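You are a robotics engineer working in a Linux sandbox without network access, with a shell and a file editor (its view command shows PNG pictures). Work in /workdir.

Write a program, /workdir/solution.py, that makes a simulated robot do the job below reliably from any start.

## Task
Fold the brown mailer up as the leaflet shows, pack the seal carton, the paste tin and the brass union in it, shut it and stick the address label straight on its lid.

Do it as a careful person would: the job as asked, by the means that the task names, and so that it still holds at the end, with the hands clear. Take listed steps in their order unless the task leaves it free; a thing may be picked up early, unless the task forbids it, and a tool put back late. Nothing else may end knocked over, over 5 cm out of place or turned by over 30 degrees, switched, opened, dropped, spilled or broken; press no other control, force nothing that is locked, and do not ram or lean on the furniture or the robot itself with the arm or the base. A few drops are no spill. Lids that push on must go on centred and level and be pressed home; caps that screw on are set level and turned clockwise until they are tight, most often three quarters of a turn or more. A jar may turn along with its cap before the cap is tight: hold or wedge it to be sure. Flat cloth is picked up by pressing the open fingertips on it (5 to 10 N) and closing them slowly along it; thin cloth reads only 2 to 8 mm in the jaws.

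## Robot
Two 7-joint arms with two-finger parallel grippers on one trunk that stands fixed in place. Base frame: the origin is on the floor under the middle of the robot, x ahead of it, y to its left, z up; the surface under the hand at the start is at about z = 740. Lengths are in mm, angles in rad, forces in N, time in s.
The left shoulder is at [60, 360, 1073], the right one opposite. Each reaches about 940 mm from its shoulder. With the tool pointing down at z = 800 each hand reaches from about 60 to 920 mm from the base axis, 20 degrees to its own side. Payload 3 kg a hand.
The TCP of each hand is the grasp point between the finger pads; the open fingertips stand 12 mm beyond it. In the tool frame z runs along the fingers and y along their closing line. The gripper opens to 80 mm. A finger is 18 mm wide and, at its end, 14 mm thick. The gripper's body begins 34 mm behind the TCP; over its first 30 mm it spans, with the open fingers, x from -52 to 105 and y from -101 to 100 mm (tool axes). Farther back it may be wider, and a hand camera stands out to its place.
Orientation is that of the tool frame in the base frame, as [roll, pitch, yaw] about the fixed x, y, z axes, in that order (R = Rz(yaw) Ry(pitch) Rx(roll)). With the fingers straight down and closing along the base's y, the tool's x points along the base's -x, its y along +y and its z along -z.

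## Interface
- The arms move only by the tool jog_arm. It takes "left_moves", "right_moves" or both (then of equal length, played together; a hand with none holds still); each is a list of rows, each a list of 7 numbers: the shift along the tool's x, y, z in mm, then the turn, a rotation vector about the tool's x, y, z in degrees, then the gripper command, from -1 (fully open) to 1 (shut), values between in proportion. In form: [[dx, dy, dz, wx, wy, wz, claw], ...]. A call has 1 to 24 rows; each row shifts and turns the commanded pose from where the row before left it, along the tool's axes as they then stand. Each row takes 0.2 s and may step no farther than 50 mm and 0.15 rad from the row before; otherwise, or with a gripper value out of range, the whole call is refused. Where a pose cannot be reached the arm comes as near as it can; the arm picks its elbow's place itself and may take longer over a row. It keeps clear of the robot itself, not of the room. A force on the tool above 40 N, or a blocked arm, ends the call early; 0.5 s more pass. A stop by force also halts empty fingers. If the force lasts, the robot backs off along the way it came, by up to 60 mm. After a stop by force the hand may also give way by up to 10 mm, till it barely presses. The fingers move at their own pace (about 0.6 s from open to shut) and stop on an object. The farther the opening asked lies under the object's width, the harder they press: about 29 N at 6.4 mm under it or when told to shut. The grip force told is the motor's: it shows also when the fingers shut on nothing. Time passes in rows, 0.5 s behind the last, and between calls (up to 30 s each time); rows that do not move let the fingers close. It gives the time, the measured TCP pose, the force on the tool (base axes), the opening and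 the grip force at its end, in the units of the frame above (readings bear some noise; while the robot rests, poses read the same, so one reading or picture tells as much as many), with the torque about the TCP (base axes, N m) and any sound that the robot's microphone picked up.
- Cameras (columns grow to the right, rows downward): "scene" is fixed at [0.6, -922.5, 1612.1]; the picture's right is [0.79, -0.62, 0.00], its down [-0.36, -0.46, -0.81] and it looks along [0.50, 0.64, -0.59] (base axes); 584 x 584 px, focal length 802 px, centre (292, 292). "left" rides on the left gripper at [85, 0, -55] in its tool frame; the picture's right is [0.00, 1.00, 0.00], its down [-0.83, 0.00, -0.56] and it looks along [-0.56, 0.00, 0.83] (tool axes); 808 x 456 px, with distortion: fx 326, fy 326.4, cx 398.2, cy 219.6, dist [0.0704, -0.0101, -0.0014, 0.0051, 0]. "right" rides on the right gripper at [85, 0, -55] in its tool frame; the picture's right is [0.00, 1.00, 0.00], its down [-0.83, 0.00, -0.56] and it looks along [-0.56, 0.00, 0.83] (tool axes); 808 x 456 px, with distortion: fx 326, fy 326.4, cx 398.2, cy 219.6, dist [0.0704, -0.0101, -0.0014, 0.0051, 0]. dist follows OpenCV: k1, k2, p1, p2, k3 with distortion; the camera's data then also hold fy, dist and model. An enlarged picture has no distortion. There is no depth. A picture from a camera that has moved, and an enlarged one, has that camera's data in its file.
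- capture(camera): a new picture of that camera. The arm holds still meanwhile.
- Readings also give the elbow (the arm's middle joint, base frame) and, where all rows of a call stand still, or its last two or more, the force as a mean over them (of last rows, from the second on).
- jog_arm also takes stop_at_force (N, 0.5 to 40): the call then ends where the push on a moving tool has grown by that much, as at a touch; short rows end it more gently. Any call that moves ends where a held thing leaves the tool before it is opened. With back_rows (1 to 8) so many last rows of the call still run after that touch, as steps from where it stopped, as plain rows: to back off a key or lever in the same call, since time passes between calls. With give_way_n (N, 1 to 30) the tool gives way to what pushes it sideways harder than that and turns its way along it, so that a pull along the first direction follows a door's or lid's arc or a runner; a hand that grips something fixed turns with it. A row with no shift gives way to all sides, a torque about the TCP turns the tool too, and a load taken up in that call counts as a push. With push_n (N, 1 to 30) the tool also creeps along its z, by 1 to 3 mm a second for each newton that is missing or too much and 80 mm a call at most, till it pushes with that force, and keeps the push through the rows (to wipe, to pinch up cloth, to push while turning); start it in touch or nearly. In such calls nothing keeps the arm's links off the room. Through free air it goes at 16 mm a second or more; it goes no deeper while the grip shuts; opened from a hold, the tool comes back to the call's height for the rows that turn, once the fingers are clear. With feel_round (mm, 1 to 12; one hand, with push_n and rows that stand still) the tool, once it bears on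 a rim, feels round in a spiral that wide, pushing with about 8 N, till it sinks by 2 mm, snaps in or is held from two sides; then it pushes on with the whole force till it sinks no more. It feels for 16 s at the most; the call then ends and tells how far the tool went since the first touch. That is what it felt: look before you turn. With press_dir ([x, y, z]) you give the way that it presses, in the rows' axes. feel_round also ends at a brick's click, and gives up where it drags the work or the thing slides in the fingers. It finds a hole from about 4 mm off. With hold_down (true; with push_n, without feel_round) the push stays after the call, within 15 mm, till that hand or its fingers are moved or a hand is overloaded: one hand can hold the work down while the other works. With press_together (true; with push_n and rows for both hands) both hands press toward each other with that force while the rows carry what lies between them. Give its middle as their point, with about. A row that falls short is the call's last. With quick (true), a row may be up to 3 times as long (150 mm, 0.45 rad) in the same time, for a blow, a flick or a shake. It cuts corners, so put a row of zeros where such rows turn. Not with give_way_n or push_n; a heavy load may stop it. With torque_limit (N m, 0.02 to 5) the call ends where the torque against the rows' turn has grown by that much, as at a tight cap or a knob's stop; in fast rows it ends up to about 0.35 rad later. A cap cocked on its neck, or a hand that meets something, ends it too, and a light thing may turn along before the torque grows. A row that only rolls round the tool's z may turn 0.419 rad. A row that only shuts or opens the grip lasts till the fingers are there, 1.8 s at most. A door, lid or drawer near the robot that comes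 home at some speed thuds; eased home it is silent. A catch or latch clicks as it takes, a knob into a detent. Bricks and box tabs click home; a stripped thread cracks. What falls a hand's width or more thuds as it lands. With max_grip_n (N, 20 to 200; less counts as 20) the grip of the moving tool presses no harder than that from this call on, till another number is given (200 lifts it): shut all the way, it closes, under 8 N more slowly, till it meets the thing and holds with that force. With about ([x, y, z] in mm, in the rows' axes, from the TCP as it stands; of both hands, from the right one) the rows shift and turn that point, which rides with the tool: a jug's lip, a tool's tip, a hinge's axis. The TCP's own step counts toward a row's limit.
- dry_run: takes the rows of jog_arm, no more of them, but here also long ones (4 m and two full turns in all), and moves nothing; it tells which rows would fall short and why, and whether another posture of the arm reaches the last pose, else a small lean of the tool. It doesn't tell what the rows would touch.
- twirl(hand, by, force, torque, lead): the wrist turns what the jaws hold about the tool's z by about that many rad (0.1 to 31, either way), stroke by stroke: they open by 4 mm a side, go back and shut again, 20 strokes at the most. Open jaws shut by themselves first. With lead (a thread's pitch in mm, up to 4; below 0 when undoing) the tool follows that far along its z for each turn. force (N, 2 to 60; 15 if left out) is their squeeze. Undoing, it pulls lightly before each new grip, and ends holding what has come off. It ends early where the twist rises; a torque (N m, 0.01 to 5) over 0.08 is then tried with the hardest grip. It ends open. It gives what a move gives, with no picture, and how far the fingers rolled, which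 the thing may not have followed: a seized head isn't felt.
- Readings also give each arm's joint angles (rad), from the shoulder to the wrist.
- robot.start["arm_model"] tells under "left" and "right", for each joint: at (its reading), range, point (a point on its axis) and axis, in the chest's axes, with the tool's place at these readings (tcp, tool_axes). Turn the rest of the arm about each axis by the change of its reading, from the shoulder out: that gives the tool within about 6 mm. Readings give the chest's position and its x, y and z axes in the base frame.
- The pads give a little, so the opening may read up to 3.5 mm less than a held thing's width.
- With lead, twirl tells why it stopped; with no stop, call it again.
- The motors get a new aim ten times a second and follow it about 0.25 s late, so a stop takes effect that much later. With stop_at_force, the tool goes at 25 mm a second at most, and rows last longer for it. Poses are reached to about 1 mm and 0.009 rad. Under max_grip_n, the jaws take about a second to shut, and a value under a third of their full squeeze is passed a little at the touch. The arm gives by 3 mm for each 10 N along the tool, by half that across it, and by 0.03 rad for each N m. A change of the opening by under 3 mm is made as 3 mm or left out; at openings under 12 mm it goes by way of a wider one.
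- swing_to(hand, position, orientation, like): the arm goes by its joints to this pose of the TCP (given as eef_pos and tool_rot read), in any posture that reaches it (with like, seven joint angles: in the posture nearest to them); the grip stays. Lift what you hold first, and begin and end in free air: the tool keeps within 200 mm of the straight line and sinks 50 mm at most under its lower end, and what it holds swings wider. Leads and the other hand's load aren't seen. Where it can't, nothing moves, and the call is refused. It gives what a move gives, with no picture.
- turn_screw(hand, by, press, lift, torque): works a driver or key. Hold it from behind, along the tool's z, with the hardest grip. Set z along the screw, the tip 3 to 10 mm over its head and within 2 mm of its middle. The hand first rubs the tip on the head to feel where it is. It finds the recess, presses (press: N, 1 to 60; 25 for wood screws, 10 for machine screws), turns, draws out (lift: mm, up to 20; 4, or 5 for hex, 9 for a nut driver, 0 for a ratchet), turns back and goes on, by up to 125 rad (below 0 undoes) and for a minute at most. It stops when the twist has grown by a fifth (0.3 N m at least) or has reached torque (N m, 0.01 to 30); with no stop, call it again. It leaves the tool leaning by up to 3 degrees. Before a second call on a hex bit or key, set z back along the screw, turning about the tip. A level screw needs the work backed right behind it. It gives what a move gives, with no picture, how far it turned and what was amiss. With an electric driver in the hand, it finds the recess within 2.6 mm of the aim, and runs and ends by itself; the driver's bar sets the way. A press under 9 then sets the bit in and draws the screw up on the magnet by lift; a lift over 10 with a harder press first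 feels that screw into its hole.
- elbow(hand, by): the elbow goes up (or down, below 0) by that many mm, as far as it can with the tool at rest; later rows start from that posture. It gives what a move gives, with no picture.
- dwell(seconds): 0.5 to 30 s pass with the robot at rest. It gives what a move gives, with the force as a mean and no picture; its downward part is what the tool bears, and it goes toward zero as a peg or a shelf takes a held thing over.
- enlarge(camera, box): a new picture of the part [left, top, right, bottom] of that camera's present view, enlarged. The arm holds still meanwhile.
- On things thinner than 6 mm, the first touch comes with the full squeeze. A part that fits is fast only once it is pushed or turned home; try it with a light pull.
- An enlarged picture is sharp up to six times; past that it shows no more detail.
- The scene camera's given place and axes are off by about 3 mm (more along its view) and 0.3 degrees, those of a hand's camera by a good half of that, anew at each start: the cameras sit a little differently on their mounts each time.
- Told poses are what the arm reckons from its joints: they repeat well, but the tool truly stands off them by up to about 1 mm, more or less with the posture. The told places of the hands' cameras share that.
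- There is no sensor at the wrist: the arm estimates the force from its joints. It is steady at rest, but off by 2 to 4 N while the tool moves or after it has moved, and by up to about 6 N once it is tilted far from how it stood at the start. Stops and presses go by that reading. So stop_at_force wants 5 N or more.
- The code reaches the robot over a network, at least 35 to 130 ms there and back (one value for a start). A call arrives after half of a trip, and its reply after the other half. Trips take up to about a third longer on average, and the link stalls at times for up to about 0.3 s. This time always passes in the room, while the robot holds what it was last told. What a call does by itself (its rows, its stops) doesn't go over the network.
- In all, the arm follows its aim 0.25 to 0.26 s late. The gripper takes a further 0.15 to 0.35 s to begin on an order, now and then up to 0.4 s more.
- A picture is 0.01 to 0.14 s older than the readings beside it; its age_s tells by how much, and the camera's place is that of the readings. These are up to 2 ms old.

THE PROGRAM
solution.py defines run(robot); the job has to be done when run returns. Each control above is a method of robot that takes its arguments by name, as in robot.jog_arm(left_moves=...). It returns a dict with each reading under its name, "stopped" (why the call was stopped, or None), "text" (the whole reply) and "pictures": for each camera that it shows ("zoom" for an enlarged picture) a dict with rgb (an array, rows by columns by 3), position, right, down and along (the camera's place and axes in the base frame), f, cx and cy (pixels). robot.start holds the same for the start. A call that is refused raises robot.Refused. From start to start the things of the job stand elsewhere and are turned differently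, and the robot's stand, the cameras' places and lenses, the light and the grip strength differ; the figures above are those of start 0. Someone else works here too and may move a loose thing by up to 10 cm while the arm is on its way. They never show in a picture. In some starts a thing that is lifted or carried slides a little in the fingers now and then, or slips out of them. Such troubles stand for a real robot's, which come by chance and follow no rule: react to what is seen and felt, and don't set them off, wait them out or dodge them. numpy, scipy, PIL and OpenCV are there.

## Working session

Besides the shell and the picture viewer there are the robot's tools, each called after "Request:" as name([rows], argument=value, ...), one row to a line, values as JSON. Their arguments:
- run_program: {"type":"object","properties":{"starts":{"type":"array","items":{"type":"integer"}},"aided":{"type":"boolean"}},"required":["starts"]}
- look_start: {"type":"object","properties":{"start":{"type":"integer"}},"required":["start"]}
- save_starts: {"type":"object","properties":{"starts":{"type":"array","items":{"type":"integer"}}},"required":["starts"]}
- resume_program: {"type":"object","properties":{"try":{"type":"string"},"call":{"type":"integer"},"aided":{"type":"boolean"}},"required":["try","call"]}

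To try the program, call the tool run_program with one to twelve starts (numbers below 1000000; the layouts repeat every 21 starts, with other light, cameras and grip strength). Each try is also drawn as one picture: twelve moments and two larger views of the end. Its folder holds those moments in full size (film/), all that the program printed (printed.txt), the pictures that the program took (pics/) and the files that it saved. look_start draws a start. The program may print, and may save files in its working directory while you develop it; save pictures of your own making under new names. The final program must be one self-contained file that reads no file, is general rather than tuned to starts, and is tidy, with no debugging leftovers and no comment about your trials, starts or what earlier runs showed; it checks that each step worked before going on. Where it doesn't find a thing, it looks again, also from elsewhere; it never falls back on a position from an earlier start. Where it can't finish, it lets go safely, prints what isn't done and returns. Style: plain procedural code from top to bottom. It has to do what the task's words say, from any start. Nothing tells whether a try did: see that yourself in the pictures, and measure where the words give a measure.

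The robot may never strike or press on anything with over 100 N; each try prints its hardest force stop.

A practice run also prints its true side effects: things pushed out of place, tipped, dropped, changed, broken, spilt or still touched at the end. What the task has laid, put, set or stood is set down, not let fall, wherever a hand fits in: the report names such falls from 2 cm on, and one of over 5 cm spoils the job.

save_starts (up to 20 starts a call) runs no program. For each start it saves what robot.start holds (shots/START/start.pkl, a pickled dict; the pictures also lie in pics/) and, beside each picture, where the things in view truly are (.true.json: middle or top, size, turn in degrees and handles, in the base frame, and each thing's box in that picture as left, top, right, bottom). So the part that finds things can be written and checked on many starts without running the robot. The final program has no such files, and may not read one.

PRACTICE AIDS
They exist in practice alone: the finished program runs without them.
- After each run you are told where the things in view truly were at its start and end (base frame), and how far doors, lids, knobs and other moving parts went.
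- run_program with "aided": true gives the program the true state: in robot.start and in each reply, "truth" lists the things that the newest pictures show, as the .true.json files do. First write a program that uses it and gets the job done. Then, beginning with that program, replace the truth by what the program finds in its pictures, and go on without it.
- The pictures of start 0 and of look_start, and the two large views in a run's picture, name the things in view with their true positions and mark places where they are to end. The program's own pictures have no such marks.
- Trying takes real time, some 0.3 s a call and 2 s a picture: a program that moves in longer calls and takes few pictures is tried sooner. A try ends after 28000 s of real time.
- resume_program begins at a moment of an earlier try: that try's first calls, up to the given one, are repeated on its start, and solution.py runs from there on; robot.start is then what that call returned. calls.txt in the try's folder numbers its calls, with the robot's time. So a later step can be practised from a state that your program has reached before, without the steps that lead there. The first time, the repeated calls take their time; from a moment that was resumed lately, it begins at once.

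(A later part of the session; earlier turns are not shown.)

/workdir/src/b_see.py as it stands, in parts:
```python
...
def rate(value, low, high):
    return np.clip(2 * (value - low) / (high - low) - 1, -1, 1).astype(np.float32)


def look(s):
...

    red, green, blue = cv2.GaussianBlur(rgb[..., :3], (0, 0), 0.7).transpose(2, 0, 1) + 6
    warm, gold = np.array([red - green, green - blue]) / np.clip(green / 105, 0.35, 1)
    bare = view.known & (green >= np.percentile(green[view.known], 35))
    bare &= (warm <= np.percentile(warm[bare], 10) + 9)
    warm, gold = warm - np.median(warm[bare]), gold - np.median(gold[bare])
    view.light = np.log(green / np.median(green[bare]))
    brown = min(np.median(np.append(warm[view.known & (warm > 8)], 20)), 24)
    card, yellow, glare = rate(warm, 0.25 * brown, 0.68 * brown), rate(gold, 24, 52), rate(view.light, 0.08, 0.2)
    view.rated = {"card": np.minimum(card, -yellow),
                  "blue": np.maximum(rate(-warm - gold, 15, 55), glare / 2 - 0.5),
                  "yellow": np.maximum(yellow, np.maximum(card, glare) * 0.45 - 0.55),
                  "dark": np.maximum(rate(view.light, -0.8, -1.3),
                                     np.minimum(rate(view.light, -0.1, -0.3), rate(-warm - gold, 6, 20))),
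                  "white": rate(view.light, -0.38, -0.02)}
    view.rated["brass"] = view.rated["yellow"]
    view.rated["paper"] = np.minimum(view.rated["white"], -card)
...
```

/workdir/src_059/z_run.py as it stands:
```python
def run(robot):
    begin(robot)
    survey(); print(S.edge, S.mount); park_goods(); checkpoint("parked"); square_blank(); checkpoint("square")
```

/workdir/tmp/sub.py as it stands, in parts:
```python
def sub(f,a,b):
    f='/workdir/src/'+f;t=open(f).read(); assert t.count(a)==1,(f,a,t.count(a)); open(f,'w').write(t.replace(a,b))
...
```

```bash
cd /workdir/src; cat h_label.py x_main.py y_debug.py z_run.py; cd ..; cat build.sh go.sh res.sh; cat tmp/sub.py tmp/off.py tmp/v6.py tmp/v7.py; ls runs | tail -30
```

```text
# ---------------------------------------------------------------- the label

LABEL = (54.0, 74.0)
SLANT = 38.0                            # how far the fingers point down while they hold the label
LID_TOP = 60.0


def label_hold(point, along, gap):
    """The right hand's pose with its fingertips at a point, pointing along a heading and closing from above."""
    ahead = np.append(unit(along), 0)
    R = spin(np.cross(ahead, Z), 90 - SLANT) @ upright(unit(along - 90))
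    return point - TIP * R[:, 2], R, gap


def peel_label(centre, along):
    ahead = np.append(unit(along), 0)
    bite = centre - 21 * ahead + 6 * Z
    travel(1, label_hold(bite - 50 * ahead + 70 * Z, along, 34))
    move(1, label_hold(bite - 35 * ahead, along, 34))
    move(1, label_hold(bite, along, 34), step=10)
    move(1, (None, None, 0), still=5)
    show("grip")
    move(1, *[label_hold(bite + 11 * k * Z + 0.6 * k * k * ahead, along, 0) for k in (1, 2, 3, 4)], step=3)
    move(1, (S.aim[1][0] + 30 * Z,), step=8)
    show("free")


def stick_label():
    """Lay the label down from its far end, pin it there with the left hand and draw the right one out."""
    def held(y, z, gap=0):
        return label_hold(at(0, LABEL[1] / 2 + y, LID_TOP + z), heading(S.axes[:, 1]), gap)

    pin = tips((-8, 26, LID_TOP + 12), tool((-1, 0), (-35, 12)), 70, (0, -1), THICK / 2)
    aside(-1, pin[1], 70)
    move(1, held(-44, 90), step=25)
    move(1, held(-44, 46), step=10)
    move(1, held(-44, 39), held(-49, 32), held(-54, 22), held(-57, 13), step=2)
    show("low")
    move(-1, drawn_back(pin, 70), drawn_back(pin, 15))
    move(-1, (pin[0] - 9 * Z,), step=3)
    move(-1, (pin[0] - 12 * Z,), step=1)
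    show("pinned")
    move(1, held(-57, 13, 8), still=3)
    move(1, held(-66, 15, 10), held(-85, 15, 12), step=2)
    show("back")
    move(1, held(-110, 35, 12), step=10)
    move(-1, (pin[0] + 10 * Z,), step=5)
    back_off(-1, 70)
    aside(-1)
    show("off")


def smooth_label():
    def over(y, gap, z=10):
        return tips((0, y, LID_TOP + z), tool((0, -1)), gap)

    travel(1, over(28, NARROW, 60))
    for gap, row in ((NARROW, (28, 10, -9, -27)), (26, (-27, -9, 10, 28))):
        for y in row:
            move(1, over(y, gap), step=15)
            move(1, over(y, gap, 3), step=4)
            press(1, 8)
            back_off(1, 10)
    show("smooth")
    aside(1)


# ---------------------------------------------------------------- the job

def fold(action, folds, others=()):
    """Repeat an action till its creases are seen to stand far enough. Each crease comes with the angle that is
    expected and the least that will do; other creases may have been moved by the way."""
    for _ in range(3):
        try:
            action()
        except Stopped:
            free_hands()
        inspect({**{name: S.folds.get(name, 0) for name in others}, **{name: folds[name][0] for name in folds}})
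        if all(S.folds[name] >= least for name, (_, least) in folds.items()):
            return
    raise Failed("it did not stay folded: " + ", ".join(folds))


def fold_walls():
    fold(lambda: (square_blank(), fold_front()), {"front": (69, 55), "back": (22, 12)}, ["bottom", "lid"])
    checkpoint("front")


def fold_walls2():
    fold(fold_back, {"back": (87, 72)}, ["bottom", "front", "lid", "tuck"])
    checkpoint("back")


def fold_sides():
    for s in (-1, 1):
        fold(lambda: fold_ears(s), {HAND[s] + ear: (94, 70) for ear in (" front ear", " back ear")},
             ["front", "back", "lid"])
        checkpoint("ears%d" % s)
    for s in (1, -1):
        fold(lambda: fold_side(s), {HAND[s] + " outer": (90, 82), HAND[s] + " top": (90, 45), HAND[s] + " inner": (90, 45)},
             ["front", "back", "lid"])
        checkpoint("side%d" % s)


def shut_mailer():
    for s in (-1, 1):
        fold(lambda: fold_wing(s), {HAND[s] + " wing": (96, 80)}, ["lid", "tuck"])
        checkpoint("wing%d" % s)
    fold(fold_tuck, {"tuck": (48, 35)}, ["lid"])
    checkpoint("tuck")
    fold(shut_lid, {"lid": (90, 84), "tuck": (90, 75)})
    checkpoint("shut")


import pickle
np.set_printoptions(precision=1, suppress=True, linewidth=200)
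D = SimpleNamespace(truth={}, fresh={}, k=0, n=0, calls=-1, quiet=True)
_note = note
def note(reply):
    D.calls += 1
    if reply.get("truth"):
        D.fresh = {t["name"]: t for t in reply["truth"]}; D.truth.update(D.fresh)
    for l in reply.get("text", "").split("\n"):
        if l.startswith("heard"): print("   ", l)
    if "left_joint angles" in reply:
        with open("joints.txt", "a") as f: print("%.1f" % reply["time"], np.array(reply["left_joint angles"]), np.array(reply["right_joint angles"]), np.array(reply["left_wrist_force"]), np.array(reply["right_wrist_force"]), file=f)
    D.last = reply
    return _note(reply)
_look = look
def look(s):
    view = _look(s); D.k += 1
    P = dict(D.last["pictures"][HAND[s]]); P["rgb"] = cv2.imencode(".png", np.ascontiguousarray(P["rgb"]))[1]
    pickle.dump((s, {**S.read, "pictures": {HAND[s]: P}, "all": dict(D.truth), "S": state()}), open("v%03d.pkl" % D.k, "wb"))
    return view
def state(): return {k: v for k, v in vars(S).items() if k not in ("robot", "read")}
def checkpoint(name):
    note(S.robot.dwell(seconds=0.5)) if 0 else move(1 if S.gap[1] > 1 else -1, still=1)
    pickle.dump((state(), D.truth, D.calls, D.k), open("cp_%s.pkl" % name.replace(" ", "_"), "wb")); print("== %s: call %d t=%.0f v%d" % (name, D.calls, S.read["time"], D.k))
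def restore(robot, blob):
    st, D.truth, calls, D.k = pickle.loads(blob); vars(S).update(st); S.robot = robot; note(robot.start); D.calls = calls
def debug_stop(s, reply, p):
    known = ('time', 'left_', 'right_', 'chest', 'left joints', 'right joints', 'stop')
    print("  !!", HAND[s], "t=%.0f" % reply["time"], (reply["stopped"] or "")[:90], "err", measured(s)[0] - p,
          [l[55:170] for l in reply["text"].split("\n") if not l.startswith(known)], np.array(S.read[HAND[s] + "_joint angles"]))
def short(n): return n[13:].replace("right ", "R").replace("left ", "L").replace(" wall", "").replace("front", "f").replace("back", "b").replace(" ear", "E").replace("lid wing", "wing").replace("wall ", "")
def angles(seen):
    return " ".join("%s=%.0f" % (short(n), t["now"]) for n, t in sorted(seen.items()) if "now" in t and abs(t["now"]) > 1.5 and abs(t["now"] - 90) > (3.5 if "ear" in n or "inner" in n or "outer" in n or "top" in n else -1))
def report(tag, cams=("left", "right")):
    if D.quiet is True or (D.quiet and tag not in D.quiet): return
    seen = {}
    for c in cams:
        note(S.robot.capture(camera=c)); seen.update(D.fresh)
    m = D.truth["brown mailer"]
    print("%-14s t=%.0f" % (tag, S.read["time"]), angles(seen),
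          "| d", (S.axes.T @ (np.array(m["centre"]) - S.origin)).round(), m["yaw"], m["tilt"], "L", (S.axes.T @ force(-1)).round(), "R", (S.axes.T @ force(1)).round(), "o %.0f %.0f" % (opening(-1), opening(1)))
show = report
def tname(n):
    side, _, part = n.partition(" ")
    return "brown mailer " + ({"front": "front wall", "back": "back wall", "lid": "lid", "tuck": "tuck flap", "bottom": "bottom"}[n] if not part else side + " " + {"wing": "lid wing", "outer": "outer wall", "inner": "inner wall", "top": "wall top"}.get(part, part))
def log(tag, *a):
    t = D.truth.get({"blank": "brown mailer", "mailer": "brown mailer", "label": "address label"}.get(tag, tag))
    if t is not None:
        e = np.array(a[0][:3]) - [*t["centre"][:2], t["yaw"] + 90 * (tag == "label")]; e[2] = wrap(e[2], 180 if tag in SIZE else 360) * (tag != "paste tin")
        if tag in SIZE and (tag not in D.fresh or a[1] < -0.05 or (abs(e) < 5).all()): return
        print("  %s t=%.0f" % (tag, S.read["time"]), np.array(a[0]).round(), "err", e, "%.2f" % a[1],
              *["%s=%.0f/%.0f" % (short(tname(n)), v, D.truth.get(tname(n), {}).get("now", 999)) for n, v in (a[2].items() if tag == "mailer" else [])])
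    else: print("  %s t=%.0f" % (tag, S.read["time"]), *[np.round(x, 2) if isinstance(x, (float, np.ndarray)) else {k: round(v) for k, v in x.items()} if isinstance(x, dict) else x for x in a])
def begin(robot):
    S.robot = robot; note(robot.start)
    for s in HAND:
        S.aim[s] = measured(s); S.gap[s] = opening(s)
def dev_look(s):
    look_from_side(s); print("  raised:", angles(D.fresh), "d", (S.axes.T @ (np.array(D.truth["brown mailer"]["centre"]) - S.origin)).round(), D.truth["brown mailer"]["yaw"])
def run(robot):
    restore(robot, b'\x80\x04\x95\x14\x19\x00\x00\x00\x00\x00\x00(}\x94(\x8c\x03aim\x94}\x94(K\x01\x8c\x16numpy._core.multiarray\x94\x8c\x0c_reconstruct\x94\x93\x94\x8c\x05numpy\x94\x8c\x07ndarray\x94\x93\x94K\x00\x85\x94C\x01b\x94\x87\x94R\x94(K\x01K\x03\x85\x94h\x06\x8c\x05dtype\x94\x93\x94\x8c\x02f8\x94\x89\x88\x87\x94R\x94(K\x03\x8c\x01<\x94NNNJ\xff\xff\xff\xffJ\xff\xff\xff\xffK\x00t\x94b\x89C\x18\xe3\xd0*!\xaen\x80@lc\x7f \xc6\xb1K\xc0\x00\x00\x00\x00\x00\xf0\x8e@\x94t\x94bh\x05h\x08K\x00\x85\x94h\n\x87\x94R\x94(K\x01K\x03K\x03\x86\x94h\x12\x89CH\n\x8a\x9eL9y\xaa\xbc\x00\x00\x00\x00\x00\x00\xf0\xbf\x00\x00\x00\x00\x00\x00\x00\x00\x00\x00\x00\x00\x00\x00\xf0\xbf\n\x8a\x9eL9y\xaa<\x00\x00\x00\x00\x00\x00\x00\x00\x00\x00\x00\x00\x00\x00\x00\x00\x00\x00\x00\x00\x00\x00\x00\x00\x00\x00\x00\x00\x00\x00\xf0\xbf\x94t\x94b\x86\x94J\xff\xff\xff\xffh\x05h\x08K\x00\x85\x94h\n\x87\x94R\x94(K\x01K\x03\x85\x94h\x12\x89C\x18\xe3\xd0*!\xaen\x80@\x92\x13\xf0;\xc7\x89u@\x00\x00\x00\x00\x00\xf0\x8e@\x94t\x94bh\x05h\x08K\x00\x85\x94h\n\x87\x94R\x94(K\x01K\x03K\x03\x86\x94h\x12\x89CH\x07\\\x143&\xa6\x91<\x00\x00\x00\x00\x00\x00\xf0?\x00\x00\x00\x00\x00\x00\x00\x00\x00\x00\x00\x00\x00\x00\xf0?\x07\\\x143&\xa6\x91\xbc\x00\x00\x00\x00\x00\x00\x00\x00\x00\x00\x00\x00\x00\x00\x00\x00\x00\x00\x00\x00\x00\x00\x00\x00\x00\x00\x00\x00\x00\x00\xf0\xbf\x94t\x94b\x86\x94u\x8c\x03gap\x94}\x94(K\x01G@S\x80\x00\x00\x00\x00\x00J\xff\xff\xff\xffG@S\x80\x00\x00\x00\x00\x00u\x8c\x05mount\x94}\x94(K\x01h\x05h\x08K\x00\x85\x94h\n\x87\x94R\x94(K\x01K\x03\x85\x94h\x12\x89C\x18\xb0\xeb\x86\xe6\xa1x\xb5\xbf\xea\xf3A\xc8\xacK\xf8\xbf\x86\xf8\xe6\\\xdd\x88\xfd?\x94t\x94bJ\xff\xff\xff\xffh\x05h\x08K\x00\x85\x94h\n\x87\x94R\x94(K\x01K\x03\x85\x94h\x12\x89C\x18\xca\x05\xbc/g\xf1\xc6\xbfb\xbc\xe26\x1c\xda\xcb?-\xa7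,\x00\x88\xf9\x00@\x94t\x94bu\x8c\x05table\x94G@\x87 \x00\x00\x00\x00\x00\x8c\x04edge\x94G@z\xc0\x00\x00\x00\x00\x00\x8c\x06origin\x94h\x05h\x08K\x00\x85\x94h\n\x87\x94R\x94(K\x01K\x03\x85\x94h\x12\x89C\x18\xa3[>\x14\xa2^\x7f@\xda>\xde\x94\xf6\xd4a@\x00\x00\x00\x00\x00 \x87@\x94t\x94b\x8c\x04axes\x94h\x05h\x08K\x00\x85\x94h\n\x87\x94R\x94(K\x01K\x03K\x03\x86\x94h\x12\x89CH\x80A\xec\xd4\xfb\x86\x8d\xbf\x1f\xe3\n\x06&\xff\xef?\x00\x00\x00\x00\x00\x00\x00\x00\x1f\xe3\n\x06&\xff\xef\xbf\x80A\xec\xd4\xfb\x86\x8d\xbf\x00\x00\x00\x00\x00\x00\x00\x00\x00\x00\x00\x00\x00\x00\x00\x00\x00\x00\x00\x00\x00\x00\x00\x00\x00\x00\x00\x00\x00\x00\xf0?\x94t\x94b\x8c\x05folds\x94}\x94(\x8c\x03lid\x94h\x03\x8c\x06scalar\x94\x93\x94h\x12C\x08\x97\xd7\xd5\x95\x83w\x03@\x94\x86\x94R\x94\x8c\x05front\x94hOh\x12C\x0883\xa8\xf0\xb53R@\x94\x86\x94R\x94\x8c\x04back\x94hOh\x12C\x08&)\x90{\xc1\x964@\x94\x86\x94R\x94u\x8c\x05goods\x94}\x94(\x8c\x0bseal carton\x94h\x05h\x08K\x00\x85\x94h\n\x87\x94R\x94(K\x01K\x02\x85\x94h\x12\x89C\x10\x00\x00\x00\x00\x00\xa8\x86@\x00\x00\x00\x00\x00P~@\x94t\x94bhOh\x12C\x08\xfc\xad|EmhR@\x94\x86\x94R\x94\x86\x94\x8c\tpaste tin\x94h\x05h\x08K\x00\x85\x94h\n\x87\x94R\x94(K\x01K\x02\x85\x94h\x12\x89C\x10\x00\x00\x00\x00\x00\xa8\x86@\x00\x00\x00\x00\x00\xd0v@\x94t\x94bhOh\x12C\x08\xaa\xdb\x0c\x8f\xef\xbb$@\x94\x86\x94R\x94\x86\x94\x8c\x0bbrass union\x94h\x05h\x08K\x00\x85\x94h\n\x87\x94R\x94(K\x01K\x02\x85\x94h\x12\x89C\x10\x00\x00\x00\x00\x00\xf0\x89@\x00\x00\x00\x00\x00\xd0v@\x94t\x94bhOh\x12C\x08\x1b$\xb8&%\x9b+\xc0\x94\x86\x94R\x94\x86\x94u\x8c\x05label\x94h\x05h\x08K\x00\x85\x94h\n\x87\x94R\x94(K\x01K\x03\x85\x94h\x12\x89C\x18\x10\x958\x8c\xd7\x7f\x82@\x9e(M\xc2\xf8\xa1w\xc0\xc2x\xe7~\xc4\xfa>@\x94t\x94b\x8c\x06clicks\x94K\x00u}\x94(\x8c\x0cbrown mailer\x94}\x94(\x8c\x04name\x94\x8c\x0cbrown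 mailer\x94\x8c\x06centre\x94]\x94(G@\x7f`\x00\x00\x00\x00\x00G@a\xe0\x00\x00\x00\x00\x00G@\x878\x00\x00\x00\x00\x00e\x8c\x04size\x94]\x94(G@g@\x00\x00\x00\x00\x00G@Z\xc0\x00\x00\x00\x00\x00G@\x08\x00\x00\x00\x00\x00\x00e\x8c\x03yaw\x94G\xc0V\xc0\x00\x00\x00\x00\x00\x8c\x04tilt\x94K\x01\x8c\nfoot_top_z\x94]\x94(G@\x87 \x00\x00\x00\x00\x00G@\x87P\x00\x00\x00\x00\x00eu\x8c\x0bseal carton\x94}\x94(h\x89\x8c\x0bseal carton\x94h\x8b]\x94(G@\x86\xa0\x00\x00\x00\x00\x00G@~@\x00\x00\x00\x00\x00G@\x87`\x00\x00\x00\x00\x00eh\x8d]\x94(G@N\x00\x00\x00\x00\x00\x00G@D\x00\x00\x00\x00\x00\x00G@1\x00\x00\x00\x00\x00\x00eh\x8fG@R@\x00\x00\x00\x00\x00h\x90K\x00h\x91]\x94(G@\x87 \x00\x00\x00\x00\x00G@\x87\xa8\x00\x00\x00\x00\x00eu\x8c\x13brown mailer inside\x94}\x94(h\x89\x8c\x13brown mailer inside\x94\x8c\x03top\x94]\x94(G@\x7f\xa0\x00\x00\x00\x00\x00G@a\xe0\x00\x00\x00\x00\x00G@\x87@\x00\x00\x00\x00\x00eh\x8d]\x94(G@a\xc0\x00\x00\x00\x00\x00G@T\x00\x00\x00\x00\x00\x00eh\x8fG\xc0V\xc0\x00\x00\x00\x00\x00u\x8c\tpaste tin\x94}\x94(h\x89\x8c\tpaste tin\x94h\x8b]\x94(G@\x86\xa0\x00\x00\x00\x00\x00G@v\xd0\x00\x00\x00\x00\x00G@\x87h\x00\x00\x00\x00\x00eh\x8d]\x94(G@H\x80\x00\x00\x00\x00\x00G@H\x80\x00\x00\x00\x00\x00G@1\x00\x00\x00\x00\x00\x00eh\x8fG@a@\x00\x00\x00\x00\x00h\x90K\x00h\x91]\x94(G@\x87 \x00\x00\x00\x00\x00G@\x87\xa8\x00\x00\x00\x00\x00eu\x8c\x0bbrass union\x94}\x94(h\x89\x8c\x0bbrass union\x94h\x8b]\x94(G@\x89\xe0\x00\x00\x00\x00\x00G@v\xc0\x00\x00\x00\x00\x00G@\x87`\x00\x00\x00\x00\x00eh\x8d]\x94(G@G\x00\x00\x00\x00\x00\x00G@4\x00\x00\x00\x00\x00\x00G@1\x00\x00\x00\x00\x00\x00eh\x8fG@d\xc0\x00\x00\x00\x00\x00h\x90K\x00h\x91]\x94(G@\x87 \x00\x00\x00\x00\x00G@\x87\xa8\x00\x00\x00\x00\x00eu\x8c\raddress label\x94}\x94(h\x89\x8c\raddress label\x94h\x8b]\x94(G@\x82\x80\x00\x00\x00\x00\x00G\xc0w\x90\x00\x00\x00\x00\x00G@\x89x\x00\x00\x00\x00\x00eh\x8d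]\x94(G@K\x00\x00\x00\x00\x00\x00G@R\x80\x00\x00\x00\x00\x00G\x00\x00\x00\x00\x00\x00\x00\x00eh\x8fG\xc0O\x00\x00\x00\x00\x00\x00h\x90K\x00h\x91]\x94(G@\x89x\x00\x00\x00\x00\x00G@\x89\x80\x00\x00\x00\x00\x00eu\x8c\x0clabel feeder\x94}\x94(\x8c\x04name\x94\x8c\x0clabel feeder\x94\x8c\x06centre\x94]\x94(G@\x83\xc0\x00\x00\x00\x00\x00G\xc0v0\x00\x00\x00\x00\x00G@\x88H\x00\x00\x00\x00\x00e\x8c\x04size\x94]\x94(G@^\x00\x00\x00\x00\x00\x00G@]\x80\x00\x00\x00\x00\x00G@R\xc0\x00\x00\x00\x00\x00e\x8c\x03yaw\x94G\xc0O\x00\x00\x00\x00\x00\x00\x8c\x04tilt\x94K\x00\x8c\nfoot_top_z\x94]\x94(G@\x87 \x00\x00\x00\x00\x00G@\x89x\x00\x00\x00\x00\x00eu\x8c\x17brown mailer front wall\x94}\x94(\x8c\x04name\x94\x8c\x17brown mailer front wall\x94\x8c\x06centre\x94]\x94(G@{`\x00\x00\x00\x00\x00G@b\x00\x00\x00\x00\x00\x00G@\x88\x18\x00\x00\x00\x00\x00e\x8c\x05moves\x94\x8c\x05turns\x94\x8c\x04axis\x94]\x94(G?\x84z\xe1G\xae\x14{G?\xf0\x00\x00\x00\x00\x00\x00G\x00\x00\x00\x00\x00\x00\x00\x00e\x8c\x05pivot\x94]\x94(G@|\x00\x00\x00\x00\x00\x00G@b\x00\x00\x00\x00\x00\x00G@\x87@\x00\x00\x00\x00\x00e\x8c\x03now\x94G@P\xc6fffff\x8c\tshut_open\x94]\x94(G@V\x80\x00\x00\x00\x00\x00G\x00\x00\x00\x00\x00\x00\x00\x00eu\x8c\x1bbrown mailer left front ear\x94}\x94(h\x89\x8c\x1bbrown mailer left front ear\x94h\x8b]\x94(G@{\x80\x00\x00\x00\x00\x00G@p \x00\x00\x00\x00\x00G@\x88\x10\x00\x00\x00\x00\x00e\x8c\x07handles\x94]\x94]\x94(G@{\x90\x00\x00\x00\x00\x00G@q@\x00\x00\x00\x00\x00G@\x87\xf0\x00\x00\x00\x00\x00ea\x8c\x05moves\x94\x8c\x05turns\x94\x8c\x04axis\x94]\x94(G?\xd7\n=p\xa3\xd7\nG\xbf\x84z\xe1G\xae\x14{G\xbf\xed\xc2\x8f\\(\xf5\xc3e\x8c\x05pivot\x94]\x94(G@{p\x00\x00\x00\x00\x00G@m@\x00\x00\x00\x00\x00G@\x88 \x00\x00\x00\x00\x00e\x8c\x03now\x94G\x00\x00\x00\x00\x00\x00\x00\x00\x8c\tshut_open\x94]\x94(G@V\x80\x00\x00\x00\x00\x00G\x00\x00\x00\x00\x00\x00\x00\x00eu\x8c\x16brown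 mailer tuck flap\x94}\x94(\x8c\x04name\x94\x8c\x16brown mailer tuck flap\x94\x8c\x06centre\x94]\x94(G@\x87(\x00\x00\x00\x00\x00G@a\xa0\x00\x00\x00\x00\x00G@\x870\x00\x00\x00\x00\x00e\x8c\x07handles\x94]\x94]\x94(G@\x87\xb0\x00\x00\x00\x00\x00G@a\xa0\x00\x00\x00\x00\x00G@\x870\x00\x00\x00\x00\x00ea\x8c\x05moves\x94\x8c\x05turns\x94\x8c\x04axis\x94]\x94(G\xbf\x94z\xe1G\xae\x14{G\xbf\xf0\x00\x00\x00\x00\x00\x00G\x00\x00\x00\x00\x00\x00\x00\x00e\x8c\x05pivot\x94]\x94(G@\x86X\x00\x00\x00\x00\x00G@a\xa0\x00\x00\x00\x00\x00G@\x870\x00\x00\x00\x00\x00e\x8c\x03now\x94G\x00\x00\x00\x00\x00\x00\x00\x00\x8c\tshut_open\x94]\x94(G@V\x80\x00\x00\x00\x00\x00G\x00\x00\x00\x00\x00\x00\x00\x00eu\x8c\x1cbrown mailer left outer wall\x94}\x94(h\x89\x8c\x1cbrown mailer left outer wall\x94h\x8b]\x94(G@\x7fp\x00\x00\x00\x00\x00G@p\xa0\x00\x00\x00\x00\x00G@\x878\x00\x00\x00\x00\x00eh\xd3\x8c\x05turns\x94h\xd5]\x94(G?\xf0\x00\x00\x00\x00\x00\x00G\xbf\x84z\xe1G\xae\x14{G\xbf\x9e\xb8Q\xeb\x85\x1e\xb8eh\xd7]\x94(G@\x7fp\x00\x00\x00\x00\x00G@m\xa0\x00\x00\x00\x00\x00G@\x878\x00\x00\x00\x00\x00eh\xd9G?\xd3333333h\xda]\x94(G@V\x80\x00\x00\x00\x00\x00G\x00\x00\x00\x00\x00\x00\x00\x00eu\x8c\x1abrown mailer left lid wing\x94}\x94(\x8c\x04name\x94\x8c\x1abrown mailer left lid wing\x94\x8c\x06centre\x94]\x94(G@\x84\xd8\x00\x00\x00\x00\x00G@n`\x00\x00\x00\x00\x00G@\x870\x00\x00\x00\x00\x00e\x8c\x07handles\x94]\x94]\x94(G@\x850\x00\x00\x00\x00\x00G@pp\x00\x00\x00\x00\x00G@\x878\x00\x00\x00\x00\x00ea\x8c\x05moves\x94\x8c\x05turns\x94\x8c\x04axis\x94]\x94(G?\xf0\x00\x00\x00\x00\x00\x00G\xbf\x94z\xe1G\xae\x14{G\x00\x00\x00\x00\x00\x00\x00\x00e\x8c\x05pivot\x94]\x94(G@\x84\xc0\x00\x00\x00\x00\x00G@k\xc0\x00\x00\x00\x00\x00G@\x870\x00\x00\x00\x00\x00e\x8c\x03now\x94G?\xf3333333\x8c\tshut_open\x94]\x94(G@V\x80\x00\x00\x00\x00\x00G\x00\x00\x00\x00\x00\x00\x00\x00eu\x8c\x1abrown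 mailer left wall top\x94}\x94(h\x89\x8c\x1abrown mailer left wall top\x94h\x8b]\x94(G@\x7f\x80\x00\x00\x00\x00\x00G@r\xa0\x00\x00\x00\x00\x00G@\x878\x00\x00\x00\x00\x00eh\xd3\x8c\x05turns\x94h\xd5]\x94(G?\xf0\x00\x00\x00\x00\x00\x00G\xbf\x84z\xe1G\xae\x14{G\xbf\x9e\xb8Q\xeb\x85\x1e\xb8eh\xd7]\x94(G@\x7f\x80\x00\x00\x00\x00\x00G@rp\x00\x00\x00\x00\x00G@\x878\x00\x00\x00\x00\x00eh\xd9G\x80\x00\x00\x00\x00\x00\x00\x00h\xda]\x94(G@V\x80\x00\x00\x00\x00\x00G\x00\x00\x00\x00\x00\x00\x00\x00eu\x8c\x10brown mailer lid\x94}\x94(\x8c\x04name\x94\x8c\x10brown mailer lid\x94\x8c\x06centre\x94]\x94(G@\x84\xb8\x00\x00\x00\x00\x00G@a\x80\x00\x00\x00\x00\x00G@\x870\x00\x00\x00\x00\x00e\x8c\x05moves\x94\x8c\x05turns\x94\x8c\x04axis\x94]\x94(G\xbf\x94z\xe1G\xae\x14{G\xbf\xf0\x00\x00\x00\x00\x00\x00G\x00\x00\x00\x00\x00\x00\x00\x00e\x8c\x05pivot\x94]\x94(G@\x83\x18\x00\x00\x00\x00\x00G@a\xa0\x00\x00\x00\x00\x00G@\x870\x00\x00\x00\x00\x00e\x8c\x03now\x94G?\xe0\x00\x00\x00\x00\x00\x00\x8c\tshut_open\x94]\x94(G@V\x80\x00\x00\x00\x00\x00G\x00\x00\x00\x00\x00\x00\x00\x00eu\x8c\x1cbrown mailer right front ear\x94}\x94(h\x89\x8c\x1cbrown mailer right front ear\x94h\x8b]\x94(G@{P\x00\x00\x00\x00\x00G@?\x00\x00\x00\x00\x00\x00G@\x88\x10\x00\x00\x00\x00\x00eh\xd0]\x94]\x94(G@{`\x00\x00\x00\x00\x00G@*\x00\x00\x00\x00\x00\x00G@\x87\xf0\x00\x00\x00\x00\x00eah\xd3\x8c\x05turns\x94h\xd5]\x94(G\xbf\xd7\n=p\xa3\xd7\nG?\x84z\xe1G\xae\x14{G?\xed\xc2\x8f\\(\xf5\xc3eh\xd7]\x94(G@{@\x00\x00\x00\x00\x00G@K\x00\x00\x00\x00\x00\x00G@\x88 \x00\x00\x00\x00\x00eh\xd9G\x00\x00\x00\x00\x00\x00\x00\x00h\xda]\x94(G@V\x80\x00\x00\x00\x00\x00G\x00\x00\x00\x00\x00\x00\x00\x00eu\x8c\x1cbrown mailer left inner wall\x94}\x94(h\x89\x8c\x1cbrown mailer left inner wall\x94h\x8b]\x94(G@\x7f\x80\x00\x00\x00\x00\x00G@t\xa0\x00\x00\x00\x00\x00G@\x878\x00\x00\x00\x00\x00eh\xd0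]\x94]\x94(G@\x7f\x90\x00\x00\x00\x00\x00G@u\xf0\x00\x00\x00\x00\x00G@\x87@\x00\x00\x00\x00\x00eah\xd3\x8c\x05turns\x94h\xd5]\x94(G?\xf0\x00\x00\x00\x00\x00\x00G\xbf\x84z\xe1G\xae\x14{G\xbf\x9e\xb8Q\xeb\x85\x1e\xb8eh\xd7]\x94(G@\x7f\x80\x00\x00\x00\x00\x00G@r\xd0\x00\x00\x00\x00\x00G@\x878\x00\x00\x00\x00\x00eh\xd9G\x80\x00\x00\x00\x00\x00\x00\x00h\xda]\x94(G@V\x80\x00\x00\x00\x00\x00G\x00\x00\x00\x00\x00\x00\x00\x00eu\x8c\x1abrown mailer left back ear\x94}\x94(h\x89\x8c\x1abrown mailer left back ear\x94h\x8b]\x94(G@\x820\x00\x00\x00\x00\x00G@p\x00\x00\x00\x00\x00\x00G@\x87\x80\x00\x00\x00\x00\x00eh\xd0]\x94]\x94(G@\x82\x18\x00\x00\x00\x00\x00G@q \x00\x00\x00\x00\x00G@\x87x\x00\x00\x00\x00\x00eah\xd3\x8c\x05turns\x94h\xd5]\x94(G?\xed\xc2\x8f\\(\xf5\xc3G\xbf\x84z\xe1G\xae\x14{G?\xd8Q\xeb\x85\x1e\xb8Reh\xd7]\x94(G@\x82@\x00\x00\x00\x00\x00G@m\x00\x00\x00\x00\x00\x00G@\x87\x88\x00\x00\x00\x00\x00eh\xd9G?\xd9\x99\x99\x99\x99\x99\x9ah\xda]\x94(G@V\x80\x00\x00\x00\x00\x00G\x00\x00\x00\x00\x00\x00\x00\x00eu\x8c\x16brown mailer back wall\x94}\x94(\x8c\x04name\x94\x8c\x16brown mailer back wall\x94\x8c\x06centre\x94]\x94(G@\x820\x00\x00\x00\x00\x00G@a\xc0\x00\x00\x00\x00\x00G@\x87\x80\x00\x00\x00\x00\x00e\x8c\x05moves\x94\x8c\x05turns\x94\x8c\x04axis\x94]\x94(G\xbf\x84z\xe1G\xae\x14{G\xbf\xf0\x00\x00\x00\x00\x00\x00G\x00\x00\x00\x00\x00\x00\x00\x00e\x8c\x05pivot\x94]\x94(G@\x81X\x00\x00\x00\x00\x00G@a\xe0\x00\x00\x00\x00\x00G@\x87(\x00\x00\x00\x00\x00e\x8c\x03now\x94G@7\x99\x99\x99\x99\x99\x9a\x8c\tshut_open\x94]\x94(G@V\x80\x00\x00\x00\x00\x00G\x00\x00\x00\x00\x00\x00\x00\x00eu\x8c\x1dbrown mailer right outer wall\x94}\x94(h\x89\x8c\x1dbrown mailer right outer wall\x94h\x8b]\x94(G@\x7f@\x00\x00\x00\x00\x00G@5\x00\x00\x00\x00\x00\x00G@\x878\x00\x00\x00\x00\x00eh\xd3\x8c\x05turns\x94h\xd5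]\x94(G\xbf\xf0\x00\x00\x00\x00\x00\x00G?\x84z\xe1G\xae\x14{G?\x9e\xb8Q\xeb\x85\x1e\xb8eh\xd7]\x94(G@\x7f@\x00\x00\x00\x00\x00G@I\x00\x00\x00\x00\x00\x00G@\x878\x00\x00\x00\x00\x00eh\xd9G?\xd9\x99\x99\x99\x99\x99\x9ah\xda]\x94(G@V\x80\x00\x00\x00\x00\x00G\x00\x00\x00\x00\x00\x00\x00\x00eu\x8c\x1bbrown mailer right wall top\x94}\x94(h\x89\x8c\x1bbrown mailer right wall top\x94h\x8b]\x94(G@\x7f@\x00\x00\x00\x00\x00G\xc0(\x00\x00\x00\x00\x00\x00G@\x878\x00\x00\x00\x00\x00eh\xd3\x8c\x05turns\x94h\xd5]\x94(G\xbf\xf0\x00\x00\x00\x00\x00\x00G?\x84z\xe1G\xae\x14{G?\x9e\xb8Q\xeb\x85\x1e\xb8eh\xd7]\x94(G@\x7f@\x00\x00\x00\x00\x00G\xc0 \x00\x00\x00\x00\x00\x00G@\x878\x00\x00\x00\x00\x00eh\xd9G\x00\x00\x00\x00\x00\x00\x00\x00h\xda]\x94(G@V\x80\x00\x00\x00\x00\x00G\x00\x00\x00\x00\x00\x00\x00\x00eu\x8c\x1dbrown mailer right inner wall\x94}\x94(h\x89\x8c\x1dbrown mailer right inner wall\x94h\x8b]\x94(G@\x7f0\x00\x00\x00\x00\x00G\xc0E\x80\x00\x00\x00\x00\x00G@\x87@\x00\x00\x00\x00\x00eh\xd0]\x94]\x94(G@\x7f0\x00\x00\x00\x00\x00G\xc0P\x00\x00\x00\x00\x00\x00G@\x87@\x00\x00\x00\x00\x00eah\xd3\x8c\x05turns\x94h\xd5]\x94(G\xbf\xf0\x00\x00\x00\x00\x00\x00G?\x84z\xe1G\xae\x14{G?\x9e\xb8Q\xeb\x85\x1e\xb8eh\xd7]\x94(G@\x7f0\x00\x00\x00\x00\x00G\xc0.\x00\x00\x00\x00\x00\x00G@\x878\x00\x00\x00\x00\x00eh\xd9G\x00\x00\x00\x00\x00\x00\x00\x00h\xda]\x94(G@V\x80\x00\x00\x00\x00\x00G\x00\x00\x00\x00\x00\x00\x00\x00eu\x8c\x1bbrown mailer right lid wing\x94}\x94(\x8c\x04name\x94\x8c\x1bbrown mailer right lid wing\x94\x8c\x06centre\x94]\x94(G@\x84p\x00\x00\x00\x00\x00G@C\x80\x00\x00\x00\x00\x00G@\x88\x98\x00\x00\x00\x00\x00e\x8c\x07handles\x94]\x94]\x94(G@\x84\xc0\x00\x00\x00\x00\x00G@3\x00\x00\x00\x00\x00\x00G@\x88\xb8\x00\x00\x00\x00\x00ea\x8c\x05moves\x94\x8c\x05turns\x94\x8c\x04axis\x94]\x94(G\xbf\xed\x1e\xb8Q\xeb\x85\x1fG?\x84z\xe1G\xae\x14{G\xbf\xda=p\xa3\xd7\n=e\x8c\x05pivot\x94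]\x94(G@\x84h\x00\x00\x00\x00\x00G@N\x00\x00\x00\x00\x00\x00G@\x88\x90\x00\x00\x00\x00\x00e\x8c\x03now\x94G\x00\x00\x00\x00\x00\x00\x00\x00\x8c\tshut_open\x94]\x94(G@V\x80\x00\x00\x00\x00\x00G\x00\x00\x00\x00\x00\x00\x00\x00eu\x8c\x1bbrown mailer right back ear\x94}\x94(h\x89\x8c\x1bbrown mailer right back ear\x94h\x8b]\x94(G@\x82\x18\x00\x00\x00\x00\x00G@=\x00\x00\x00\x00\x00\x00G@\x87\x80\x00\x00\x00\x00\x00eh\xd0]\x94]\x94(G@\x81\xf8\x00\x00\x00\x00\x00G@&\x00\x00\x00\x00\x00\x00G@\x87p\x00\x00\x00\x00\x00eah\xd3\x8c\x05turns\x94h\xd5]\x94(G\xbf\xed\xc2\x8f\\(\xf5\xc3G?\x84z\xe1G\xae\x14{G\xbf\xd8Q\xeb\x85\x1e\xb8Reh\xd7]\x94(G@\x82(\x00\x00\x00\x00\x00G@J\x00\x00\x00\x00\x00\x00G@\x87\x88\x00\x00\x00\x00\x00eh\xd9G?\xb9\x99\x99\x99\x99\x99\x9ah\xda]\x94(G@V\x80\x00\x00\x00\x00\x00G\x00\x00\x00\x00\x00\x00\x00\x00eu\x8c\x07leaflet\x94}\x94(\x8c\x04name\x94\x8c\x07leaflet\x94\x8c\x06centre\x94]\x94(G@\x90\xf8\x00\x00\x00\x00\x00G\xc0(\x00\x00\x00\x00\x00\x00G@\x8bH\x00\x00\x00\x00\x00e\x8c\x04size\x94]\x94(G@z@\x00\x00\x00\x00\x00G@h \x00\x00\x00\x00\x00G@p\x90\x00\x00\x00\x00\x00e\x8c\x03yaw\x94G\xc0R\x00\x00\x00\x00\x00\x00\x8c\x04tilt\x94K\x00\x8c\nfoot_top_z\x94]\x94(G@\x87 \x00\x00\x00\x00\x00G@\x8fh\x00\x00\x00\x00\x00euuK\xd2K\x17t\x94.')
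    fold_walls2(); fold_sides()
cat src/a_base.py $(ls src/[b-x]_*.py) src/y_debug.py src/z_run.py > solution.py; python3 -m pyflakes solution.py 2>/dev/null; python3 -c "import ast;ast.parse(open('solution.py').read())"
#!/bin/sh
# usage: go.sh 'python statements'  -> dev main
printf 'def run(robot):\n    begin(robot)\n    %s\n' "$1" > src/z_run.py; sh build.sh
#!/bin/sh
# usage: res.sh RUN checkpoint 'statements' -> dev main that resumes
python3 - "$@" <<'P'
import sys,pickle
run,cp,st=sys.argv[1:4];b=open(f'runs/{run}/cp_{cp}.pkl','rb').read()
open('src/z_run.py','w').write('def run(robot):\n    restore(robot, %r)\n    %s\n'%(b,st));print('call',pickle.loads(b)[2])
P
sh build.sh
def sub(f,a,b):
    f='/workdir/src/'+f;t=open(f).read(); assert t.count(a)==1,(f,a,t.count(a)); open(f,'w').write(t.replace(a,b))
def func(f,name,text):
    "replace a top-level def"
    import re
    f='/workdir/src/'+f;t=open(f).read();m=re.search(r'^def %s\(.*?(?=\n\n\n|\n*\Z)'%name,t,re.S|re.M);assert m,name
    open(f,'w').write(t[:m.start()]+text.strip('\n')+t[m.end():] if text.strip() else t[:m.start()]+t[m.end():].lstrip('\n'))
"offline vision helper: feeds saved pictures to look()"
import sys,glob,json,pickle,cv2,numpy as np
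from scipy.spatial.transform import Rotation as Rot
sys.path.insert(0,'/workdir/tmp')
np.set_printoptions(precision=1,suppress=True,linewidth=200)
def code():
    g={};exec(''.join(open(f).read() for f in sorted(glob.glob('/workdir/src/[a-x]_*.py'))),g)
    g['move']=lambda *a,**k:None; g['log']=lambda *a:None; return g
class Rb:
    def __init__(s,d): s.d=d
    def capture(s,camera): return s.d
def pkl_view(g,f,state=False):
    s,d=pickle.load(open(f,'rb'));P=d['pictures'][g['HAND'][s]];P['rgb']=cv2.imdecode(P['rgb'],1);g['S'].robot=Rb(d)
    if state: vars(g['S']).update(d['S'])
    v=g['look'](s);v.rgb=und(d['pictures'][g['HAND'][s]],v);v.truth=d['all'];v.fresh={t['name']:t for t in d.get('truth',[])};v.reply=d;v.s=s;return v
def und(P,v):
    K=np.array([[v.focal[0],0,v.centre[0]],[0,v.focal[1],v.centre[1]],[0,0,1]]);return cv2.undistort(np.ascontiguousarray(P['rgb']),K,np.array(P['dist']))
def feat(v,keys): 
    return np.dstack([((v.rated[k]+1)*127).astype(np.uint8) for k in keys])
def sheet(ims,cols,w,out='/workdir/tmp/a.png'):
    ims=[cv2.resize(i,(w,int(i.shape[0]*w/i.shape[1])),interpolation=cv2.INTER_AREA) for i in ims];ims+=[0*ims[0]]*(-len(ims)%cols)
    cv2.imwrite(out,np.vstack([np.hstack(ims[k:k+cols]) for k in range(0,len(ims),cols)])[:,:,::-1])
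def outline(g,v,pieces,im=None,col=(255,0,0)):
    im=v.rgb.copy() if im is None else im
    c,_=cv2.findContours(g['cover'](v,pieces),cv2.RETR_LIST,cv2.CHAIN_APPROX_NONE);cv2.drawContours(im,c,-1,col,1);return im
RUNS=sorted(glob.glob('/workdir/runs/055_*'))
from off import *
g=code();S=g['S'];globals().update({k:v for k,v in g.items() if not k.startswith('__')})
def chk(V):
    m=V[-1].truth['brown mailer'];ok=find_blank(V)
    return '%s %s %.1f %.2f'%(ok,S.origin[:2]-m['centre'][:2],wrap(heading(S.axes[:,0])-m['yaw']),match(V,'card',placed(mailer({}),*S.origin[:2],heading(S.axes[:,0]))))
for r in RUNS[int(sys.argv[1])::2]:
    S.edge=520
    for s,k in((1,1),(-1,2)): S.mount[s]=np.zeros(3);calibrate(s,pkl_view(g,f'{r}/v{k:03d}.pkl'))
    V=[pkl_view(g,f'{r}/v{k:03d}.pkl') for k in (1,2)];S.edge=find_edge(V)
    V=[pkl_view(g,f'{r}/v{k:03d}.pkl') for k in range(1,11)];T=V[-1].truth
    out=r[-2:]+' '+chk(V[:2]);G=find_goods(V[:4])
    for k,n in enumerate(SIZE):
        tp=np.array([*T[n]['centre'][:2],T[n]['yaw']]);H=find_goods([V[6+k]])
        for F in (G,H): out+=' %s'%n[:2]+(' %.0f/%.0f'%(np.linalg.norm(F[n][0]-tp[:2]),wrap(F[n][1]-tp[2],180)*(k!=1)) if n in F else ' NONE')
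    print(out)
from off import *
g=code();S=g['S'];globals().update({k:v for k,v in g.items() if not k.startswith('__')});g['log']=print
run,k=sys.argv[1],int(sys.argv[2]);exp=eval(sys.argv[3])
V=[pkl_view(g,f'/workdir/runs/{run}/v{j:03d}.pkl',True) for j in (k,k+1)]
m=V[-1].truth['brown mailer'];print(S.origin,S.folds,m['centre'],m['yaw'],{n[13:]:t['now'] for v in V for n,t in v.fresh.items() if abs(t.get('now',0))>3})
find_mailer(V,exp)
P=placed(mailer(S.folds),*S.origin[:2],heading(S.axes[:,0]))
sheet([x for v in V for x in (outline(g,v,P),feat(v,('card','yellow','blue')))],2,540)
047_start5
048_start5
049_start5
050_start5
051_start5
052_start5
053_start5
054_start5
055_start21
055_start22
055_start23
055_start27
055_start28
055_start30
055_start33
055_start34
055_start36
055_start37
055_start38
055_start41
057_start0
058_start0
059_start0
059_start12
059_start15
060_start15
061_start15
062_start15
063_start15
064_start15
```

```bash
cd /workdir; cd tmp; python3 - <<'P'
from sub import *
sub('b_see.py','rate(gold, 24, 52)','rate(gold - 0.8 * warm, 8, 24)')
P
(python3 v6.py 0 > o0.txt &  python3 v6.py 1 > o1.txt; wait); cat o0.txt o1.txt; ls ../runs/064_start15 | head -70; tail -5 ../runs/064_start15/calls.txt; cat ../runs/064_start15/printed.txt | tail -40
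```

```text
21 True [ 0.8 -1.6] -0.3 0.97 se 1/-1 se 2/-1 pa 3/-0 pa 2/0 br 2/-3 br 2/-1
23 True [0.8 0.4] 0.3 0.97 se 1/0 se 1/-0 pa 0/-0 pa 1/-0 br 1/-1 br 2/-1
28 True [-0.1  1.2] 0.5 0.94 se 1/-0 se 2/-1 pa 2/-0 pa 3/-0 br 1/-1 br 2/-0
33 True [-0.3  0.5] -0.4 0.96 se 3/0 se 1/0 pa 1/0 pa 1/0 br 1/1 br 1/-0
36 True [1.4 1.8] -0.0 0.97 se 2/2 se 2/0 pa 2/0 pa 1/0 br 1/0 br 1/-0
38 True [1.4 0.2] -0.0 0.96 se 1/1 se 1/0 pa 1/0 pa 0/0 br 0/1 br 1/0
22 True [ 0.8 -0.7] -0.3 0.98 se 3/-1 se 1/-0 pa 2/-0 pa 2/-0 br 2/-0 br 2/-1
27 True [ 0.2 -1.2] -0.3 0.98 se 2/0 se 2/-0 pa 1/-0 pa 1/-0 br 1/1 br 2/-1
30 True [ 1.8 -0.3] 0.5 0.98 se 3/0 se 2/0 pa 3/-0 pa 2/-0 br 2/-5 br 2/-1
34 True [-0.5 -2. ] -0.0 0.97 se 1/1 se 0/1 pa 2/0 pa 1/0 br 1/1 br 1/-1
37 True [-0.  -0.1] 0.3 0.97 se 1/-0 se 1/-0 pa 1/-0 pa 2/-0 br 0/-1 br 0/-1
41 True [ 0.4 -0.5] -0.1 0.97 se 1/1 se 1/0 pa 2/0 pa 1/0 br 1/0 br 2/-0
calls.txt
cp_back.pkl
cp_ears-1.pkl
cp_ears1.pkl
film
film.png
joints.txt
pics
printed.txt
solution.py
v024.pkl
v025.pkl
v026.pkl
v027.pkl
v028.pkl
v029.pkl
v030.pkl
v031.pkl
v032.pkl
v033.pkl
v034.pkl
v035.pkl
v036.pkl
v037.pkl
v038.pkl
v039.pkl
464 768.4 s jog_arm
465 769.5 s jog_arm
466 770.4 s swing_to
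467 771.2 s jog_arm
468 771.4 s capture
  mailer t=392 [498. 144. -89.] err [ 0.7 -0.5 -0.5] 0.88 bottom=-0/999 f=73/67 lid=5/2 tuck flap=-2/1 b=85/87
== back: call 243 t=395 v25
  bite t=405 2.8
  mailer t=427 [559. 150. -90.] err [ 1.4 -1.4  0.1] 0.88 bottom=0/999 f=69/67 b=83/81 lid=-1/0
  bite t=439 2.9
  !! left t=519  err [-16.5  56.5 -75.6] ['n: row 5 (row 5: joint 5, 6 at its end (1 is at the shoulder); short by 7.0 mm and 0.07 rad)'] [-0.4  0.4  0.4  1.9  2.9 -0.6 -3.6]
  mailer t=545 [563. 149. -90.] err [ 0.6 -0.9  0.3] 0.88 f=69/67 b=73/75 lid=4/-0 LfE=101/97 LbE=98/93
== ears-1: call 334 t=547 v30
  bite t=559 2.9
  mailer t=644 [563. 150. -90.] err [ 0.3 -0.5 -0.1] 0.83 f=70/67 b=69/74 lid=9/-0 RfE=100/93 RbE=98/95
== ears1: call 381 t=646 v32
  bite t=658 2.9
  raised: b=75 f=90 LfE=97 RbE=95 d [0. 1. 2.] -91.0
  !! right t=724  err [ 0.2 -0.4  5.7] ['an: row 1 (row 1: the arm would meet the other arm; short by 2.0 mm and 0.052 rad)'] [ 1.   0.8 -0.3  1.7  0.3  0.7  0.6]
  mailer t=753 [ 502.  -91. -101.] err [ 49.7 -49.8 -38.1] 0.70 f=70/68 b=70/78 lid=10/-0 Router=86/52 Rtop=90/57 Rinner=90/26
  mailer t=762 [511. -82. -98.] err [ 58.6 -40.7 -34.5] 0.67 f=69/68 b=70/78 lid=10/-0 Router=114/52 Rtop=0/57 Rinner=-3/26
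  mailer t=771 [507. -87. -99.] err [ 54.8 -45.9 -35.6] 0.70 f=69/68 b=70/78 lid=10/-0 Router=115/52 Rtop=0/57 Rinner=0/26
Traceback (most recent call last):
  File "solution.py", line 1332, in run
    fold_walls2(); fold_sides()
                   ~~~~~~~~~~^^
  File "solution.py", line 1256, in fold_sides
    fold(lambda: fold_side(s), {HAND[s] + " outer": (90, 82), HAND[s] + " top": (90, 45), HAND[s] + " inner": (90, 45)},
    ~~~~^^^^^^^^^^^^^^^^^^^^^^^^^^^^^^^^^^^^^^^^^^^^^^^^^^^^^^^^^^^^^^^^^^^^^^^^^^^^^^^^^^^^^^^^^^^^^^^^^^^^^^^^^^^^^^^^
  File "solution.py", line 1234, in fold
    inspect({**{name: S.folds.get(name, 0) for name in others}, **{name: folds[name][0] for name in folds}})
    ~~~~~~~^^^^^^^^^^^^^^^^^^^^^^^^^^^^^^^^^^^^^^^^^^^^^^^^^^^^^^^^^^^^^^^^^^^^^^^^^^^^^^^^^^^^^^^^^^^^^^^^^
  File "solution.py", line 548, in inspect
    raise Failed("the mailer was lost from sight")
<run_path>.Failed: the mailer was lost from sight
```

```bash
cd /workdir/tmp; python3 v7.py 064_start15 31 "{'front':69,'back':73,'lid':4,'right front ear':94,'right back ear':94}"; head -3 ../runs/064_start15/calls.txt; sed -n '378,384p' ../runs/064_start15/calls.txt
```

```text
[562.6 149.1 740. ] {'lid': np.float64(4.197815317419379), 'front': np.float64(68.63042351062442), 'back': np.float64(72.98186649924496), 'bottom': np.float64(0.36269139187090405), 'tuck': np.float64(-2.141274130467158), 'left front ear': np.float64(100.89146433070636), 'left back ear': np.float64(97.5852021337468)} [563.0, 151.0, 741.0] -90.0 {'left back ear': 93.0, 'left front ear': 96.7, 'right back ear': 94.8, 'right front ear': 92.9}
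mailer [563.  150.7 -90. ] 0.9486306503658813 {'front': np.float64(70.57388861804047), 'back': np.float64(69.48925495368073), 'lid': np.float64(8.732093852089836), 'right front ear': np.float64(99.69745054086378), 'right back ear': np.float64(98.31642171419435)}
1 1.3 s jog_arm
2 2.9 s jog_arm
3 3.8 s jog_arm
378 642.7 s swing_to
379 643.6 s jog_arm
380 643.7 s capture
381 645.8 s jog_arm
382 646.6 s jog_arm
383 648.1 s jog_arm
384 649.0 s jog_arm
```

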